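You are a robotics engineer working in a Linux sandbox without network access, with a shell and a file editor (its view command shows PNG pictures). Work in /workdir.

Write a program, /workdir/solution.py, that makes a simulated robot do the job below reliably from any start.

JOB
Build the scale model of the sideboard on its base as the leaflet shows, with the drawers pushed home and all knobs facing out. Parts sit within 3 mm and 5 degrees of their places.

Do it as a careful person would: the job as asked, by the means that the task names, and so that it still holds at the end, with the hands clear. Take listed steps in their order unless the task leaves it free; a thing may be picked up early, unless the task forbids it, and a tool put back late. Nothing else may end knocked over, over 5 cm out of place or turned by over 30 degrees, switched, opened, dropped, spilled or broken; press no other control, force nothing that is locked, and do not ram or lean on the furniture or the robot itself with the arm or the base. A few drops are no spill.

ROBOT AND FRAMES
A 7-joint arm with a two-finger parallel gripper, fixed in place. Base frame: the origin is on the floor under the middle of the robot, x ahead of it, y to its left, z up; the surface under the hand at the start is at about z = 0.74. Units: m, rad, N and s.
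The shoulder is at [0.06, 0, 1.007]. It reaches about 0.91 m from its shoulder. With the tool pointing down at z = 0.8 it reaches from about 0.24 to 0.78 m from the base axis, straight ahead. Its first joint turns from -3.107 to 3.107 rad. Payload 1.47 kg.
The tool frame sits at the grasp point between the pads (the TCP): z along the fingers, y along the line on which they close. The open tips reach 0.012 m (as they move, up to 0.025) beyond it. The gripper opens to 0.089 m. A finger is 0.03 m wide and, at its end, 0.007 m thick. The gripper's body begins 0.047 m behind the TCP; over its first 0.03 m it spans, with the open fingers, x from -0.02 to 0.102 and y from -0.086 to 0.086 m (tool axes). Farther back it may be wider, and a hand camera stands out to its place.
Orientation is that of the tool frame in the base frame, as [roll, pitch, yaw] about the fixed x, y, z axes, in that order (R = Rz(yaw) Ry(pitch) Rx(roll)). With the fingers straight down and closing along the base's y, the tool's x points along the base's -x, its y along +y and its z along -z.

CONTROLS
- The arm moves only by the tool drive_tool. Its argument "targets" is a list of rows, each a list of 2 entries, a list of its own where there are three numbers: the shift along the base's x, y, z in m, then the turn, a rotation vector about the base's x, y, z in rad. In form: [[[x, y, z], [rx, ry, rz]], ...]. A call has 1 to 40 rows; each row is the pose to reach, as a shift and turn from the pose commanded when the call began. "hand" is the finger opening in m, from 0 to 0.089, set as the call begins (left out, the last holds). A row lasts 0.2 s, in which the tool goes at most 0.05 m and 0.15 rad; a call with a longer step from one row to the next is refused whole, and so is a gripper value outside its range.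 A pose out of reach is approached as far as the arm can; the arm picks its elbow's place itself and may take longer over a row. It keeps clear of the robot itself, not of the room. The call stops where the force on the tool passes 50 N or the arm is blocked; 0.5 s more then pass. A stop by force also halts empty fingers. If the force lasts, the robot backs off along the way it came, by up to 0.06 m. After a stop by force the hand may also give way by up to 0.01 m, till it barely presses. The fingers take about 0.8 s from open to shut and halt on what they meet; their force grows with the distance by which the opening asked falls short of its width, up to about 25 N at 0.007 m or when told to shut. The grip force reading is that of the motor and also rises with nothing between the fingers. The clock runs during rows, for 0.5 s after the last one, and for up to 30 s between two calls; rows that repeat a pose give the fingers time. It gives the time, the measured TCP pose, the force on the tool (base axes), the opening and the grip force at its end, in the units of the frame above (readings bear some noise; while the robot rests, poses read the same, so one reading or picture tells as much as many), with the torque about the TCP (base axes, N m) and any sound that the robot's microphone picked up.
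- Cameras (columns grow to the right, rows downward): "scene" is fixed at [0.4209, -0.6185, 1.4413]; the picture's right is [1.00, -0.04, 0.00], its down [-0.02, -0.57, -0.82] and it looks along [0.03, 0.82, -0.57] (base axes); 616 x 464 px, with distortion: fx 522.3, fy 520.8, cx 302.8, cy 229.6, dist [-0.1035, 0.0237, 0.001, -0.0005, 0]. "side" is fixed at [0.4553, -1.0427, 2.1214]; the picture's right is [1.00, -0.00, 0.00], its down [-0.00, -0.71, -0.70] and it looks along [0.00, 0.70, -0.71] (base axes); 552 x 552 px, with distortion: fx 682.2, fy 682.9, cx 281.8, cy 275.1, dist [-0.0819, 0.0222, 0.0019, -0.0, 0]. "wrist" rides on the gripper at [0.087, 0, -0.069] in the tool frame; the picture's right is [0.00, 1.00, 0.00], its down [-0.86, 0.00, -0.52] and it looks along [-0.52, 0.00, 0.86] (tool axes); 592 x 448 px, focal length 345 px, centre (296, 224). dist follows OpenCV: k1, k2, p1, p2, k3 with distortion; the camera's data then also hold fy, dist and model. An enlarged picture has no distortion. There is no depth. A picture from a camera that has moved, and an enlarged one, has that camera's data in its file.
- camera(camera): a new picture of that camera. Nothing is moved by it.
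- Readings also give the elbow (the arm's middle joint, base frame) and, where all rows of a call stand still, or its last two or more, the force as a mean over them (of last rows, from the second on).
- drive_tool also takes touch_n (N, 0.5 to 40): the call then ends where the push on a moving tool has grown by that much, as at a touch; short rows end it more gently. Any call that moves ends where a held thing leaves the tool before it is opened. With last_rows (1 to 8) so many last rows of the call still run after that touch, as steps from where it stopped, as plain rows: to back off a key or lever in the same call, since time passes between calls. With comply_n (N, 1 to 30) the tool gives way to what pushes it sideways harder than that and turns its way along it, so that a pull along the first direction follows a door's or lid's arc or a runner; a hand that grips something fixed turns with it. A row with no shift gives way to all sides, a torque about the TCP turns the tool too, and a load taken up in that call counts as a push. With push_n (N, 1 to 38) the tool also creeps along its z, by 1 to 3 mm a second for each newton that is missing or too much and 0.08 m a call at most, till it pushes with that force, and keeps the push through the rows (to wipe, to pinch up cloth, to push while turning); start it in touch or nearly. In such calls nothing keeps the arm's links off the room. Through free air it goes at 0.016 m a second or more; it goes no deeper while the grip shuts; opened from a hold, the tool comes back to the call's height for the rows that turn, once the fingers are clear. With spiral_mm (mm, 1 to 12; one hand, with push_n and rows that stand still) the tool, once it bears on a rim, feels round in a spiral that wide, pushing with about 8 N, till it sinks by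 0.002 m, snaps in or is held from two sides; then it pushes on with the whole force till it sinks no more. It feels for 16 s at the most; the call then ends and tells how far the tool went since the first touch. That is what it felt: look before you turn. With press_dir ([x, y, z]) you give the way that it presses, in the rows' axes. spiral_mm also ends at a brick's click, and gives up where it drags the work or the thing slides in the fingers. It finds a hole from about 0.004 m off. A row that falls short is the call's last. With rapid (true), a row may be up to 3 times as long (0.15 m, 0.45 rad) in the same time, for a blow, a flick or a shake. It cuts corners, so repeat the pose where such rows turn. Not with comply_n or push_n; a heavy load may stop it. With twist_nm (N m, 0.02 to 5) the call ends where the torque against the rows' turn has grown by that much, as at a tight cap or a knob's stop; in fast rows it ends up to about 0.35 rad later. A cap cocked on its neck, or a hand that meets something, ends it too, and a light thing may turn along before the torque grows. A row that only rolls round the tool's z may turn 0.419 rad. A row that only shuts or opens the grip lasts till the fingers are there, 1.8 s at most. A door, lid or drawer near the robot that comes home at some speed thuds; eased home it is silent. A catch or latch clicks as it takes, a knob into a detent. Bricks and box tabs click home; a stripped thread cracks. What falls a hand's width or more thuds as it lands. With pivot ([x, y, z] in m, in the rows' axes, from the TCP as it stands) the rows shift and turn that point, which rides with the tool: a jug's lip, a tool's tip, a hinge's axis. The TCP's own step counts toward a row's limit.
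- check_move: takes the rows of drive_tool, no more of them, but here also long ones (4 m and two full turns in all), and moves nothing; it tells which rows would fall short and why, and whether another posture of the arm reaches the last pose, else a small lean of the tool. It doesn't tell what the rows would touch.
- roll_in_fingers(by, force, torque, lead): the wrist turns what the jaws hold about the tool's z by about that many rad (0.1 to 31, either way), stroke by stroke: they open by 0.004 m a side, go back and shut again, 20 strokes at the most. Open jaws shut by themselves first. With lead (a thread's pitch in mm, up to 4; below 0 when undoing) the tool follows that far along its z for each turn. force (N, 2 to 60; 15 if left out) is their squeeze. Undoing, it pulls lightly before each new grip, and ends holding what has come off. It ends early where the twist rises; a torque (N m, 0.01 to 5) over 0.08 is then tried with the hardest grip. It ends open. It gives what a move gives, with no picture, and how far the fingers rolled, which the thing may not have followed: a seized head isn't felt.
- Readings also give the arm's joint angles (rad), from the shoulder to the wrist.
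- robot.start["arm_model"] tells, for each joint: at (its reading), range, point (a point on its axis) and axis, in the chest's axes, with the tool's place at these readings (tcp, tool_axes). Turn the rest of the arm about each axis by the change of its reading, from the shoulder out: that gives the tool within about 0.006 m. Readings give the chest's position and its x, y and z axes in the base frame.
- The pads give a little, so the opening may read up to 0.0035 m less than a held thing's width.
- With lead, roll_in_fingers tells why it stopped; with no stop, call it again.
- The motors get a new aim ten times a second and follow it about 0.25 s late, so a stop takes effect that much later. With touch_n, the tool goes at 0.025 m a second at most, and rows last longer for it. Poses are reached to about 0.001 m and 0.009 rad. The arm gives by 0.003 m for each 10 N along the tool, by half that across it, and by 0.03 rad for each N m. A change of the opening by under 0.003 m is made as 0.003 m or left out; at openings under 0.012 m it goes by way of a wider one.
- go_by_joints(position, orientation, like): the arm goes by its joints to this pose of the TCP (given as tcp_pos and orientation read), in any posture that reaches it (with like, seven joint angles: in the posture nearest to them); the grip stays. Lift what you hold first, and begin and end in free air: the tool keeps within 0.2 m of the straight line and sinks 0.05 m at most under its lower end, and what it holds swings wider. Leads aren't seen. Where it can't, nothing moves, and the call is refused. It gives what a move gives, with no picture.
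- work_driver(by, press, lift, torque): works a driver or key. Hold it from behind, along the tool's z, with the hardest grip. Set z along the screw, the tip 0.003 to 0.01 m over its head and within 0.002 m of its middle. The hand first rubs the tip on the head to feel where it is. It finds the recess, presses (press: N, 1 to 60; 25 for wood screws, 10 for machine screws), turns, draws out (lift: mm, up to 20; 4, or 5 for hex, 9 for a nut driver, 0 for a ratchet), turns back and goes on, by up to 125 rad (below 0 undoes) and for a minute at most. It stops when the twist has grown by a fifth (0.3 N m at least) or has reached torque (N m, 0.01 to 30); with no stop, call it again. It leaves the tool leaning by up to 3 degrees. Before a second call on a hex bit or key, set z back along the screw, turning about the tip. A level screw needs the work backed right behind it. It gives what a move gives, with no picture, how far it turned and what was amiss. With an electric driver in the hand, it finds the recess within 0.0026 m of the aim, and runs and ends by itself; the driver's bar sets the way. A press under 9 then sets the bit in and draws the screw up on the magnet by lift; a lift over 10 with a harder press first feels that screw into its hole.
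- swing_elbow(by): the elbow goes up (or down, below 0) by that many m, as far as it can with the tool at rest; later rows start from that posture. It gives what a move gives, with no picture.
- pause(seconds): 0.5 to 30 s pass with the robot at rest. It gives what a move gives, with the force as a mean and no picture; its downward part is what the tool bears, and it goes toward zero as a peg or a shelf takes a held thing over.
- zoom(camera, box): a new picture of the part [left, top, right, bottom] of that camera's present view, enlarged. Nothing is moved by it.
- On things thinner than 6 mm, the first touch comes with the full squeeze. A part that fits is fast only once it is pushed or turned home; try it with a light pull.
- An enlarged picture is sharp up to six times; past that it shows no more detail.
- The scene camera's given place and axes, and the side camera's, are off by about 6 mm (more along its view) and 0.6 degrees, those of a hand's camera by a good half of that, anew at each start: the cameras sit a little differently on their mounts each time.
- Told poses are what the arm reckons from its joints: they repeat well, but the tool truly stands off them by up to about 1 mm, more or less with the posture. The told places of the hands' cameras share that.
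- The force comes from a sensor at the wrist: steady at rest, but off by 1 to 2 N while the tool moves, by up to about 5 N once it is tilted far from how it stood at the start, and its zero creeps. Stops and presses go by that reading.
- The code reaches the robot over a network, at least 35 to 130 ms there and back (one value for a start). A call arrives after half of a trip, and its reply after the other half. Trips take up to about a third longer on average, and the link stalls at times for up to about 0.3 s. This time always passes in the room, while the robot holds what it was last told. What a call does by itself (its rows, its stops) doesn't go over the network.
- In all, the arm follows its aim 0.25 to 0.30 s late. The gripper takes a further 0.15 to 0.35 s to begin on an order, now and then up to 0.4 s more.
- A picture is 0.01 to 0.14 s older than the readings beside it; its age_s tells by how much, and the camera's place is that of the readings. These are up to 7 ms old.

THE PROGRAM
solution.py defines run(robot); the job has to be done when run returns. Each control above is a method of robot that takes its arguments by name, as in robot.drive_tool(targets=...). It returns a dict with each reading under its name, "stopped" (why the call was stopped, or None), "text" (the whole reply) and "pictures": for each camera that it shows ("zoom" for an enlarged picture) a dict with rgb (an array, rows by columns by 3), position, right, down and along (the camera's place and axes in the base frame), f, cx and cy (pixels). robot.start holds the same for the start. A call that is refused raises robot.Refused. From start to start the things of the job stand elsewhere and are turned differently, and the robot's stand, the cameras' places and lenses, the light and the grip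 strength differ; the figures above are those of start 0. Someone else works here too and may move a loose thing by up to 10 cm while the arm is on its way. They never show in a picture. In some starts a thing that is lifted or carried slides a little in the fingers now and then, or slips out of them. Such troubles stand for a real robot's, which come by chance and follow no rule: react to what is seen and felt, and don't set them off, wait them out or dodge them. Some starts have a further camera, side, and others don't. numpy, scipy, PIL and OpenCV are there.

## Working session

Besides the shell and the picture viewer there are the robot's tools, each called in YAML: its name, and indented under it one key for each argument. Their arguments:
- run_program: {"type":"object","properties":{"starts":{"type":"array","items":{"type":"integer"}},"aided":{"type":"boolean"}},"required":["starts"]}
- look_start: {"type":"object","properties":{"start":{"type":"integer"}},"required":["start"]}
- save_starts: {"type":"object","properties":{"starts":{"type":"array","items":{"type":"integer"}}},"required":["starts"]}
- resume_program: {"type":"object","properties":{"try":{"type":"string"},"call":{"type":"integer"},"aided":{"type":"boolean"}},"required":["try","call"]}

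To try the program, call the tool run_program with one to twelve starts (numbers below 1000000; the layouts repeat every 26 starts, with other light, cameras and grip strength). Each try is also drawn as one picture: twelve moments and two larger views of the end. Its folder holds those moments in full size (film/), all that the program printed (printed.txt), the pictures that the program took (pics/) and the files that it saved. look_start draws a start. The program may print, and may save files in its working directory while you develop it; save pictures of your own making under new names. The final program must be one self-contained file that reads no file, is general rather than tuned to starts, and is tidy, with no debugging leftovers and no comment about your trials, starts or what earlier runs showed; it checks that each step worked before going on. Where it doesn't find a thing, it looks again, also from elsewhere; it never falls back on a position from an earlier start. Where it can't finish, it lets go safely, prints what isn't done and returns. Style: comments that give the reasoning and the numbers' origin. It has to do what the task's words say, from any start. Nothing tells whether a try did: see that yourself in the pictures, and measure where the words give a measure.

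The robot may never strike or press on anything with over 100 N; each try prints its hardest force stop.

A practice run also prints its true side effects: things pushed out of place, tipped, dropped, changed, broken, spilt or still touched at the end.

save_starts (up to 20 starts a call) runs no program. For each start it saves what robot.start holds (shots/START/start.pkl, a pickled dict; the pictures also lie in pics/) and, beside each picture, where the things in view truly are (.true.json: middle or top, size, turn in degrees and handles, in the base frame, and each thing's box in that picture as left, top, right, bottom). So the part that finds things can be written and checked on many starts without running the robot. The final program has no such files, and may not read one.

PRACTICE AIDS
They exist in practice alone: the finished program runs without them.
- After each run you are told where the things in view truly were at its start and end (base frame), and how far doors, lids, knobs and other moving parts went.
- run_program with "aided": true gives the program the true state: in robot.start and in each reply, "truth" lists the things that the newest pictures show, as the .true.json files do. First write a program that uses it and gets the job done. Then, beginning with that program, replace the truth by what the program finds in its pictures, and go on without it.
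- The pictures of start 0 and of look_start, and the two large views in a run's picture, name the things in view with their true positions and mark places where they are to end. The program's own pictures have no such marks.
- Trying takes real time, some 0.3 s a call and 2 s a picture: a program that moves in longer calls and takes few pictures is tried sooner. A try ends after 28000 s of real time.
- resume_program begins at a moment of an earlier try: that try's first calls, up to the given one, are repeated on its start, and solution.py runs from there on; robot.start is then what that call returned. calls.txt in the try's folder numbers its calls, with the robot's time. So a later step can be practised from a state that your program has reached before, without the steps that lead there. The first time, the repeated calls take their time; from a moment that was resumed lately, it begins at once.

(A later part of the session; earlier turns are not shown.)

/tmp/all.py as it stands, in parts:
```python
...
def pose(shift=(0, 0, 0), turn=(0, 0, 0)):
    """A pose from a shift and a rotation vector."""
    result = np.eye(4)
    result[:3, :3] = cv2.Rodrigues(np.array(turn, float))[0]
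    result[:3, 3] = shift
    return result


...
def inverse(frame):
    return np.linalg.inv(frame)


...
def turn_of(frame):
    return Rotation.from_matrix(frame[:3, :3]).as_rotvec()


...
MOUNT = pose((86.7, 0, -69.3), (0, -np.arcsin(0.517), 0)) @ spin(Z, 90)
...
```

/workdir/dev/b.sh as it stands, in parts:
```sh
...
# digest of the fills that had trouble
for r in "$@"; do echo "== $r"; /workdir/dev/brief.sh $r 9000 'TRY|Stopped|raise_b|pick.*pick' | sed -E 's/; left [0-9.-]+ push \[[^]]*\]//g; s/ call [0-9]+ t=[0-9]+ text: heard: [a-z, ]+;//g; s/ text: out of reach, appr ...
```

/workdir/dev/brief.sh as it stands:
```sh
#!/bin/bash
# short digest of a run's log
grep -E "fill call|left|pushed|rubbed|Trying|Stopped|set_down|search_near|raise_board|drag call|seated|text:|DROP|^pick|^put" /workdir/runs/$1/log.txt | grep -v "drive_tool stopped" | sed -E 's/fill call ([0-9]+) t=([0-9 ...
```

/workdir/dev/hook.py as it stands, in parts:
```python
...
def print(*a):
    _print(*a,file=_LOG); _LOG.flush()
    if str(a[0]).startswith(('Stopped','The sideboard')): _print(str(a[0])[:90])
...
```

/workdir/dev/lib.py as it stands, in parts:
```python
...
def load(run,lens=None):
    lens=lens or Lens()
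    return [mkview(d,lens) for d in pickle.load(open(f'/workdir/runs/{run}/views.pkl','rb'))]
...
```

View /workdir/v/a.png

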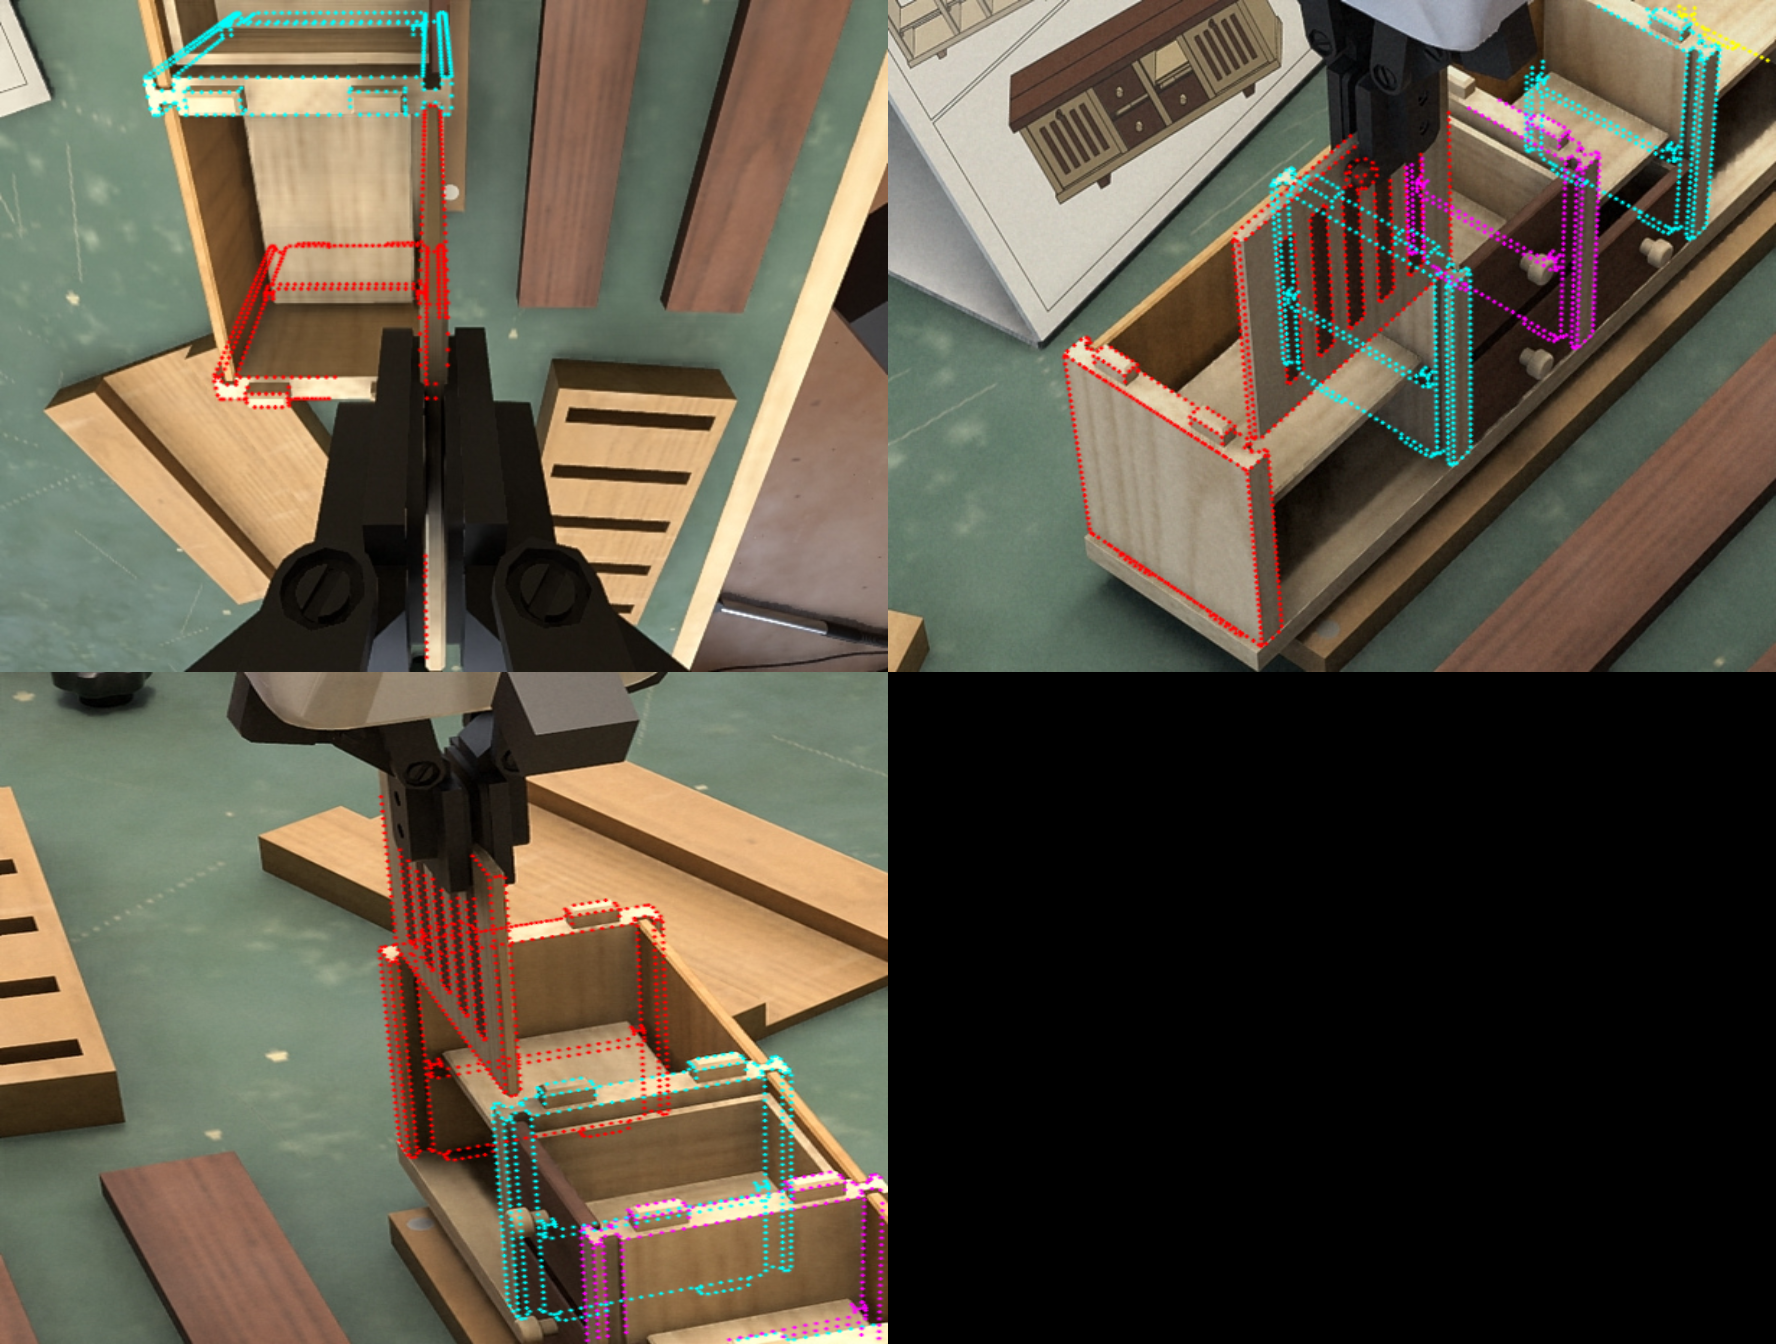

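```bash
cd /workdir; cat > dev/t_track.py <<'E'
from dev.lib import *
import glob
def P(rep): return pose(1000*np.array(rep['tcp_pos']),Rotation.from_euler('xyz',rep['orientation']).as_rotvec())
rows=[]
for f in sorted(glob.glob('runs/03[2-9]_*/rec.pkl'))[-int(sys.argv[1]):]:
    C=pickle.load(open(f,'rb'))['calls']; D=[c for c in C if c[1]=='drive_tool']
    for a,b,c in zip(D,D[1:],D[2:]):
        if b[0]-a[0]>=3 and 'touch_n' in c[2] and c[0]==b[0]+1 and 'touch_n' not in b[2] and b[3]['grip_force']>10 and b[3]['gripper_width']>0.002:
            s,t=b[2]['targets'][-1]; A,B=P(a[3]),P(b[3])
            e=(B-A)[:3,3]-1000*np.array(s); r=turn_of(B@inverse(A))-t
            rows.append([*e,*np.degrees(r),np.linalg.norm((e+np.cross(r,-98*Z))[:2]),1000*np.linalg.norm(s[:2]),abs(b[3]['joint angles'][2]),1000*np.linalg.norm(a[2]['targets'][-1][0][:2])])
R=np.array(rows); print(len(R)); print('std',R[:,:6].std(0).round(2),'mean',R[:,:6].mean(0).round(2))
print('foot err pct',np.percentile(R[:,6],[50,90,97,100]).round(2))
print('corr',[round(np.corrcoef(R[:,6],R[:,k])[0,1],2) for k in (7,8,9)])
E
dev/py -m dev.t_track 26; for r in runs/03[245]_* runs/027_*; do dev/brief.sh $(basename $r) 3000 'board|door' | grep -E "push \[" | sed -E 's/;pick[^;]*//; s/ push / /g; s/ left [0-9.-]+ short; left/ /g; s/;seat.*//' | cut -c1-260 | sed "s/^/$(basename $r) /"; done
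```

```text
495
std [0.41 0.44 0.43 0.17 0.19 0.19] mean [ 0.11  0.05  0.13 -0.01  0.01 -0.  ]
foot err pct [0.61 1.16 1.33 2.1 ]
corr [np.float64(0.17), np.float64(0.01), np.float64(-0.01)]
032_start80 [493] door:;put;  5.1 [ 0.9 1.4 -3.8];  5.1 [ 0.7 1.3 -3.6];  5.0 [-0.3 0.1 -3. ];  5.0 [ 0.9 1.1 -3.6];  5.0 [ 0.7 1.4 -3.6];  4.8 [ 0.3 1.4 -3.3];  4.6 [ 0.1 -0.1 -3.1];  4.5 [ 1.1 1.6 -3.8];  4.1 [ 0.5 1.5 -3.9];  4.6 [ 1.4 -0.1 -3.3];  4.1 [ 1.6 0.3 -3.8];
032_start81 [321] narrow backboard:;put;  89.7 [-0. -0.3 0. ]; left 0.5 short
034_start84 [302] narrow backboard:;put;  89.1 [ 0.1 -0.2 -0.3]; left 0.5 short
034_start85 [299] narrow backboard:;put;  90.3 [ 0.9 0.3 -3.3]; left 0.5 short
034_start87 [315] narrow backboard:;put;  90.3 [ 0.2 -0.6 -3.8];  90.3 [-0.4 -0.7 -3.5];  90.1 [ 0.1 -0.5 -3.4]; left 0.6 short
034_start87 [348] narrow backboard:;put;  90.5 [ 0.1 -0.6 -3.2];  91.0 [-0.2 -0.6 -3.3]; left 1.0 short
034_start88 [317] wide backboard:;put;  90.7 [ 0.5 -0.3 -2.9]; left 0.4 short
034_start88 [343] wide backboard:;put;  90.5 [ 0.3 0.2 -3. ];  90.5 [-0.3 -0.5 -3. ]; left 0.4 short
034_start88 [373] narrow backboard:;put;  90.3 [-0. -0.7 -2.1];  89.4 [ 0.1 0.1 -0.5];  90.8 [ 0.5 0.1 -3.5];  90.7 [ 0.3 -0.3 -3.1];  90.4 [ 0.1 0.1 -3.5];  90.5 [-0.2 -0.4 -3.3]; left 1.1 short
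034_start88 [419] narrow backboard:;put;  90.4 [ 0.3 -0.6 -3.6]; left 0.6 short
034_start88 [570] door:;put;  88.6 [0.4 0.2 0.2]; left -3.5 short
034_start89 [261] wide backboard:;put;  90.6 [ 0.2 -0.4 -3.3];  90.7 [ 0.3 -0.1 -4.1]; left 0.4 short
034_start89 [314] narrow backboard:;put;  90.5 [ 0.1 -0.5 -3.2];  89.8 [ 0. 0. -0.2]; left 0.6 short
034_start89 [512] door:;put;  90.2 [-0.1 0.5 -3.8]; left 0.4 short
035_start104 [269] wide backboard:;put;  90.5 [ 0.6 -0.6 -3.6]; left 0.6 short
035_start104 [320] narrow backboard:;put;  89.5 [-0.2 -0.6 -3.3];  90.7 [ 0.4 -0.5 -3.6]; left 0.5 short
035_start104 [350] narrow backboard:;put;  90.5 [-0.1 -0.1 -3.6]; left 0.5 short
035_start105 [328] narrow backboard:;put;  90.0 [-0.1 -0.4 -3.3];  90.2 [ 0. -0.4 -3. ]; left 0.8 short
035_start107 [318] narrow backboard:;put;  89.1 [-0.4 0.6 -0.3]; left 0.5 short
035_start107 [445] door:;put;  90.0 [ 0.4 1. -2.8]; left 0.5 short
035_start108 [278] wide backboard:;put;  90.5 [0.1 0.2 0.2]; left 0.8 short
035_start108 [325] narrow backboard:;put;  90.1 [-0.4 0.8 -3.1]; left 0.8 short
035_start110 [261] wide backboard:;put;  90.5 [-0.3 0.1 -3.1];  90.3 [ 0.6 -1.1 -3. ]; left 0.4 short
035_start110 [338] narrow backboard:;put;  89.1 [-0.8 -0.1 -0.4]; left 0.7 short
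035_start111 [485] door:;put;  82.4 [ 0. -0. -0.1];  79.4 [-0.3 -0.1 -1.5];  77.1 [-0.4 -0.1 -0.8];  75.7 [ 0.1 0.8 -3.7];  75.3 [ 0. 0.1 -3.3];  74.7 [ 0.2 0.1 -1.3];  73.1 [ 0.4 0.8 -3.5];  72.6 [ 0.4 -0. -3.6];  73.2 [ 0.1 1.1 -2. ];  72.2 [ 0.1 0.6 -3.7];  71.8 [ 0.1 0
035_start112 [311] narrow backboard:;put;  89.7 [-0.1 0.1 0.2]; left 0.7 short
035_start113 [326] narrow backboard:;put;  89.8 [ 0.2 -0.6 -3. ]; left 0.7 short
035_start114 [480] narrow backboard:;put;  90.3 [ 0.3 -0.7 -3.6]; left 0.5 short
027_start53 [340] narrow backboard:;put; left 7.5 [ 1.1 -1.1 -3.4]; left 7.3 [ 1. 0.1 -3.4]; left 7.4 [ 0.2 -0.5 -3.7]; left 7.4; left -0.0
027_start54 [271] wide backboard:;put; left 91.0 [-0.2 0.1 -3.2]; left 91.0; left 1.4 [-0.1 -1.5 -3.6]; left 1.4 [ 0.1 -1. -3.7]; left 1.1
027_start54 [306] wide backboard:;put; left 90.8 [-0.2 -0.2 -3.5]; left 90.8; left 1.5 [ 0.2 -1.4 -4. ]; left 1.4 [ 0.1 -1.5 -3.8]; left 1.4 [ 0.4 -1.3 -3.8]; left 1.4 [ 0.2 -0.8 -3.9]; left 1.4; left 90.6 [-0. -0.4 -3.2]; left 90.6; left 1.4 [-0.7 -2.2 -4.2]; left 1.1
027_start54 [366] narrow backboard:;put; left 90.9 [-0.3 -0.4 -3.4]; left 90.9; left 90.1 [-0.1 0.1 0.1]; left 90.9 [ 0.1 -0.7 -3.1]; left 90.9; left 91.5 [-0.4 -0.3 -4. ]; left 91.5; left 1.6 [-0.4 -1.3 -3.8]; left 1.3 [-0.5 -1.6 -3.6]; left 1.2 [-0.3 -1.3 -3.7]; left 1.
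027_start54 [425] narrow backboard:;put; left 91.7 [-0.5 -0.5 -3.5]; left 91.7; left 91.7 [-0.2 -0.2 -3.4]; left 91.7; left 91.2 [ 0.2 -0.3 -3.6]; left 91.2; left 1.1
027_start55 [440] door:;put; left 88.7 [-0. 0.5 0.3]; left 0.2
027_start57 [293] wide backboard:;put; left 1.3 [ 1.1 1.3 -4. ]; left 1.0
027_start57 [318] wide backboard:;put; left 90.5 [ 0.2 0.4 -3.5]; left 90.5; left 0.6
027_start58 [269] wide backboard:;put; left 90.8 [-0. -0.1 -3.2]; left 90.8; left 0.9
027_start58 [348] narrow backboard:;put; left 90.7 [-0.1 -0.4 -3.3]; left 90.7; left 0.7
```

```bash
cd /workdir; cat > dev/t_track2.py <<'E'
from dev.lib import *
import glob
def P(rep): return pose(1000*np.array(rep['tcp_pos']),Rotation.from_euler('xyz',rep['orientation']).as_rotvec())
rows=[]
for f in sorted(glob.glob('runs/03[2-9]_*/rec.pkl'))[-int(sys.argv[1]):]:
    R=pickle.load(open(f,'rb')); C={c[0]:c for c in R['calls']}
    W=[v for v in R['views'] if v['lens']==0]
    for a,b in zip(W,W[1:]):
        D=[C[n] for n in range(a['call']+1,b['call']) if C[n][1] not in ('zoom','camera')]
        if len(D)==1 and D[0][1]=='drive_tool' and not D[0][3]['stopped'] and D[0][3]['grip_force']>10 and D[0][3]['gripper_width']>0.002:
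            s,t=D[0][2]['targets'][-1]; A,B=a['told']@inverse(MOUNT),b['told']@inverse(MOUNT)
            e=(B-A)[:3,3]-1000*np.array(s); r=turn_of(B@inverse(A))-t
            ra,rb=P(C[a['call']][3]) if 'tcp_pos' in C[a['call']][3] else None,P(D[0][3])
            n=(rb-B)[:3,3]-((ra-A)[:3,3] if ra is not None else 0); nr=turn_of(rb@inverse(B))
            rows.append([*e,*np.degrees(r),np.linalg.norm((e+np.cross(r,-98*Z))[:2]),1000*np.linalg.norm(s),*n,*np.degrees(nr)])
R=np.array(rows); print(len(R))
for lo,hi in ((0,10),(10,40)):
    S=R[(R[:,7]>lo)&(R[:,7]<hi)]; print(len(S),'std',S[:,:6].std(0).round(2),'mean',S[:,:6].mean(0).round(2),'foot',np.percentile(S[:,6],[50,90,97,100]).round(2),'reading-told',S[:,8:].std(0).round(2))
E
dev/py -m dev.t_track2 26; sed -n '/^class Camera/,/^def leeway/p' src/b_vision.py | head -60
```

```text
500
7 std [0.39 0.34 0.36 0.11 0.13 0.16] mean [ 0.06  0.31 -0.24  0.02  0.    0.02] foot [0.37 1.12 1.2  1.23] reading-told [0.66 0.75 0.18 0.03 0.04 0.05]
487 std [0.4  0.43 0.39 0.17 0.17 0.19] mean [ 0.04  0.01 -0.03  0.01 -0.01  0.01] foot [0.6  1.06 1.26 1.86] reading-told [0.73 0.71 0.19 0.06 0.06 0.07]
class Camera:
    """One of the cameras. The fixed ones distort, except in enlarged pictures, so they always enlarge."""

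    def __init__(self, robot, name):
        self.robot, self.name, self.lens = robot, name, Lens()
        self.whole = View(robot.start["pictures"][name], self.lens)

    def picture(self, frame, points, margin):
        """A picture from the told pose, enlarged as far as it holds the points with a margin (mm)."""
        whole = self.whole
        low, high = np.zeros(2), whole.size
        seen = apply(inverse(frame @ self.lens.offset), np.reshape(points, (-1, 3)))
        seen = seen[seen[:, 2] > 20]
        if len(seen):
            pixels, rim = whole.pixels(seen), margin * whole.focal / seen[:, 2:]
            low, high = np.clip([(pixels - rim).min(0), (pixels + rim).max(0)], 0, whole.size)
        zoom = np.clip((whole.size / np.maximum(high - low, 1)).min(), 1.0, 6.0)
        if zoom < 1.1 and self.name == "wrist":
            return self.robot.camera(camera=self.name)["pictures"][self.name]
        half = whole.size / max(zoom, 1.1) / 2
        middle = np.clip((low + high) / 2, half, whole.size - half)
        box = np.r_[middle - half, middle + half].round().astype(int).tolist()
        return self.robot.zoom(camera=self.name, box=box)["pictures"]["zoom"]


# ---------------------------------------------------------------------------- fitting shapes

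class Fit:
    """A fitted pose; score is the share of the shown edges that the pictures bear out."""

    def __init__(self, frame, score=0.0, shown=0.0):
        self.frame, self.score, self.shown = frame, score, shown

    @property
    def evidence(self):
        """Borne edges count for the fit and missed ones against it; chance bears out up to half."""
        return self.shown * (self.score - 0.55)


def leeway(x, y, z, about_x, about_y, about_z):
```

```bash
cd /workdir; cat > dev/t_track3.py <<'E'
from dev.lib import *
import glob
def P(rep): return pose(1000*np.array(rep['tcp_pos']),Rotation.from_euler('xyz',rep['orientation']).as_rotvec())
seqs=[]
for f in sorted(glob.glob('runs/03[2-9]_*/rec.pkl'))[-26:]:
    R=pickle.load(open(f,'rb')); cmd=None; seq=[]
    for n,name,k,rep in R['calls']:
        if name in ('zoom','camera'): continue
        if name!='drive_tool' or rep['stopped'] or 'out of reach' in rep['text'] or 'push_n' in k or cmd is None or np.linalg.norm(rep['contact_force'])>2.2:
            if len(seq)>1: seqs.append(np.array(seq))
            seq=[]; cmd=P(rep); continue
        s,t=k['targets'][-1]; new=pose(cmd[:3,3]+1000*np.array(s),t)@pose(turn=turn_of(cmd)); cmd=new; B=P(rep)
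        seq.append([*(B-cmd)[:3,3],*np.degrees(turn_of(B@inverse(cmd))),1000*np.linalg.norm(s),len(k['targets'])])
for lag in (1,2,3,5,8):
    d=np.concatenate([s[lag:,:6]-s[:-lag,:6] for s in seqs if len(s)>lag]); print(lag,len(d),(1.48*np.median(abs(d),0)).round(2),d.std(0).round(2))
for lo,hi in ((0,0.01),(0.01,1.5),(1.5,4),(4,15),(15,50),(50,900)):
    d=np.concatenate([(s[1:,:6]-s[:-1,:6])[(s[1:,6]>=lo)&(s[1:,6]<hi)] for s in seqs]); print('move',lo,hi,len(d),d.std(0).round(2))
for n in (1,2,3,4):
    d=np.array([s[i,:6]-s[i-n:i,:6].mean(0) for s in seqs for i in range(4,len(s)) if 0.01<s[i,6]<4]); print('mean of',n,len(d),d.std(0).round(2))
E
dev/py -m dev.t_track3
```

```text
1 6704 [0.34 0.33 0.36 0.1  0.1  0.08] [0.38 0.38 0.4  0.15 0.15 0.14]
2 6005 [0.4  0.39 0.43 0.13 0.13 0.13] [0.4  0.39 0.43 0.18 0.18 0.17]
3 5363 [0.41 0.39 0.44 0.17 0.17 0.17] [0.4  0.39 0.43 0.2  0.2  0.18]
5 4154 [0.4  0.41 0.42 0.19 0.2  0.2 ] [0.4  0.4  0.42 0.22 0.22 0.19]
8 2485 [0.41 0.41 0.41 0.2  0.19 0.2 ] [0.41 0.41 0.42 0.23 0.24 0.18]
move 0 0.01 640 [0.15 0.15 0.23 0.08 0.08 0.1 ]
move 0.01 1.5 472 [0.4  0.44 0.42 0.2  0.2  0.19]
move 1.5 4 107 [0.41 0.4  0.4  0.15 0.15 0.15]
move 4 15 200 [0.39 0.35 0.46 0.11 0.09 0.1 ]
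move 15 50 3049 [0.38 0.37 0.41 0.11 0.11 0.12]
move 50 900 2210 [0.42 0.41 0.41 0.2  0.2  0.17]
mean of 1 524 [0.41 0.44 0.42 0.2  0.19 0.19]
mean of 2 524 [0.35 0.38 0.37 0.2  0.19 0.17]
mean of 3 524 [0.33 0.35 0.35 0.2  0.19 0.17]
mean of 4 524 [0.32 0.34 0.33 0.21 0.19 0.17]
```

```bash
cd /workdir; grep -h "heard" runs/03[2-5]_*/log.txt | sed -E 's/call [0-9]+ t=[0-9]+//' | sort | uniq -c; grep -n "heard" runs/035_start111/log.txt; dev/py - <<'E'
import pickle
R=pickle.load(open('runs/035_start111/rec.pkl','rb'))
for n,name,k,rep in R['calls']:
    if n in (597,599,601,602,603): print(n,repr(rep['text'][:700]),[k for k in rep])
    if any(w in rep['text'] for w in ('thud','click','heard','sound')): print('SOUND',n,rep['text'][-200:])
E
cat runs/035_start111/printed.txt | tail -5; sed -n 595,606p runs/035_start111/calls.txt | cut -c1-200
```

```text
      1        text: heard: thud
      1        text: heard: thud, thud
597 "time_s: 919.1\ntcp_pos: [0.5297, 0.0821, 0.8845]\norientation: [3.141, -0.003, -0.791]\ncontact_force: [0.0, 0.2, 1.0]\nmean force: [0.32, 0.27, 0.57]\nmoment: [-0.01, -0.04, 0.01]\ngripper_width: 0.0\ngrip_force: 22.4\njoint angles: [0.475, 0.127, -0.307, 2.145, 0.047, 0.874, 0.929]\nelbow: [0.1448, 0.0261, 1.291]\njoints allow a turn about the tool's z of: [2.094, -4.014]\nchest position: [0.0, 0.0001, 1.007]\nchest axes: [[1.0, 0.0, 0.0], [0.0, 1.0, 0.0], [0.0, 0.0, 1.0]]" ['stopped', 'text', 'time_s', 'tcp_pos', 'orientation', 'contact_force', 'mean force', 'moment', 'gripper_width', 'grip_force', 'joint angles', 'elbow', "joints allow a turn about the tool's z of", 'chest position', 'chest axes']
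599 "time_s: 921.8\ntcp_pos: [0.4244, 0.1885, 0.8146]\norientation: [3.136, 0.002, -0.792]\ncontact_force: [0.2, 0.1, 0.9]\nmean force: [0.51, 0.38, 0.5]\nmoment: [0.0, -0.01, 0.02]\ngripper_width: 0.0\ngrip_force: 22.3\njoint angles: [0.621, 0.073, -0.143, 2.449, 0.019, 0.627, 1.255]\nelbow: [0.1239, 0.036, 1.2952]\njoints allow a turn about the tool's z of: [1.745, -4.363]\nchest position: [0.0, 0.0001, 1.007]\nchest axes: [[1.0, 0.0, 0.0], [0.0, 1.0, 0.0], [0.0, 0.0, 1.0]]" ['stopped', 'text', 'time_s', 'tcp_pos', 'orientation', 'contact_force', 'mean force', 'moment', 'gripper_width', 'grip_force', 'joint angles', 'elbow', "joints allow a turn about the tool's z of", 'chest position', 'chest axes']
601 "time_s: 923.1\ntcp_pos: [0.424, 0.1875, 0.7805]\norientation: [-3.14, 0.001, -0.783]\ncontact_force: [-0.4, -0.1, 0.7]\nmoment: [0.01, -0.09, 0.03]\ngripper_width: 0.0\ngrip_force: 23.2\njoint angles: [0.611, 0.159, -0.133, 2.473, 0.047, 0.51, 1.222]\nelbow: [0.1441, 0.0513, 1.288]\njoints allow a turn about the tool's z of: [1.92, -4.363]\nchest position: [0.0, 0.0001, 1.007]\nchest axes: [[1.0, 0.0, 0.0], [0.0, 1.0, 0.0], [0.0, 0.0, 1.0]]" ['stopped', 'text', 'time_s', 'tcp_pos', 'orientation', 'contact_force', 'moment', 'gripper_width', 'grip_force', 'joint angles', 'elbow', "joints allow a turn about the tool's z of", 'chest position', 'chest axes']
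602 "time_s: 925.2\ntcp_pos: [0.4248, 0.1881, 0.7753]\norientation: [-3.141, 0.001, -0.783]\ncontact_force: [-0.3, 0.1, 1.2]\nmoment: [0.02, -0.08, 0.02]\ngripper_width: 0.0\ngrip_force: 23.2\njoint angles: [0.611, 0.178, -0.131, 2.468, 0.051, 0.497, 1.222]\nelbow: [0.148, 0.0541, 1.286]\njoints allow a turn about the tool's z of: [1.92, -5.061]\nchest position: [0.0, 0.0001, 1.007]\nchest axes: [[1.0, 0.0, 0.0], [0.0, 1.0, 0.0], [0.0, 0.0, 1.0]]\nstopped in row 7: the force on the tool changed by as much as was asked; the commanded pose now lies on the row's line, as far along as the tool got" ['stopped', 'text', 'time_s', 'tcp_pos', 'orientation', 'contact_force', 'moment', 'gripper_width', 'grip_force', 'joint angles', 'elbow', "joints allow a turn about the tool's z of", 'chest position', 'chest axes', 'stopped in row 7']
603 "time_s: 928.3\ntcp_pos: [0.3945, 0.159, 0.7752]\norientation: [-3.137, 0.0, -0.782]\ncontact_force: [1.7, 2.9, 6.3]\nmoment: [0.0, -0.07, 0.03]\ngripper_width: 0.0\ngrip_force: 23.0\njoint angles: [0.593, 0.072, -0.147, 2.616, 0.028, 0.449, 1.204]\nelbow: [0.125, 0.034, 1.295]\njoints allow a turn about the tool's z of: [1.92, -4.189]\nchest position: [0.0, 0.0001, 1.007]\nchest axes: [[1.0, 0.0, 0.0], [0.0, 1.0, 0.0], [0.0, 0.0, 1.0]]" ['stopped', 'text', 'time_s', 'tcp_pos', 'orientation', 'contact_force', 'moment', 'gripper_width', 'grip_force', 'joint angles', 'elbow', "joints allow a turn about the tool's z of", 'chest position', 'chest axes']
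Stopped: the top plank is lost. Not in place: top plank.
end t=1810 cpu=634
595 910.6 s zoom
596 910.7 s zoom
597 919.1 s drive_tool
598 919.2 s zoom
599 921.8 s drive_tool
600 921.9 s camera
601 923.1 s drive_tool
602 925.2 s drive_tool
603 928.3 s drive_tool
604 929.3 s drive_tool
605 935.4 s drive_tool
606 936.9 s drive_tool
```

```bash
cd /workdir && wc -l src/*.py && cat build.sh && ls dev runs | head -120
```

```text
   261 src/a_geom.py
   384 src/b_vision.py
   286 src/c_arm.py
   241 src/d_kit.py
   357 src/e_bench.py
   699 src/f_job.py
  2228 total
#!/bin/bash
cd /workdir
python3 - "$@" <<'PY'
import glob,sys
parts=[open(f).read().strip('\n') for f in sorted(glob.glob('src/*.py'))]
if len(sys.argv)==1: parts=['\n'.join(l for l in p.split('\n') if not l.endswith('# DEV')) for p in parts]
parts+=[open(f).read() for f in sys.argv[1:]]
open('solution.py','w').write('\n\n\n'.join(parts)+'\n')
PY
python3 -c "import solution"
dev:
X0.npy
b.sh
big.py
brief.sh
cal1.py
cal2.py
cal3.py
calls.py
cfg.py
drop.py
dropview.py
e1.py
ed.py
exp.py
exp2.py
exp3.py
found.pkl
hook.py
lib.py
map.py
mapdrop.py
mkresume.py
obs.pkl
py
rec.py
rect.py
resume.py
show.py
state.py
state_blob.py
survey_collect.py
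t1.py
t10.py
t11.py
t12.py
t13.py
t14.py
t15.py
t16.py
t17.py
t18.py
t2.py
t3.py
t4.py
t5.py
t6.py
t7.py
t8.py
t9.py
t_base.py
t_case.py
t_elbow.py
t_find.py
t_find2.py
t_map3.py
t_mom.py
t_plan.py
t_plan2.py
t_plan3.py
t_plan4.py
t_plank.py
t_reach.py
t_stat.py
t_track.py
t_track2.py
t_track3.py
t_way.py
x_hand.py
xlib.py

runs:
002_start0
003_start0
004_start0
005_start0
006_start0
007_start0
007_start1
007_start10
007_start11
007_start2
007_start3
007_start4
007_start5
007_start6
007_start7
007_start8
007_start9
008_start0
009_start0
010_start0
011_start0
011_start3
012_start1
012_start2
012_start3
012_start4
012_start5
012_start6
013_start2
013_start4
014_start26
014_start28
014_start29
014_start31
015_start31
016_start31
017_start10
017_start7
017_start8
017_start9
019_start26
020_start26
021_start26
022_start26
023_start27
024_start28
024_start29
025_start10
```

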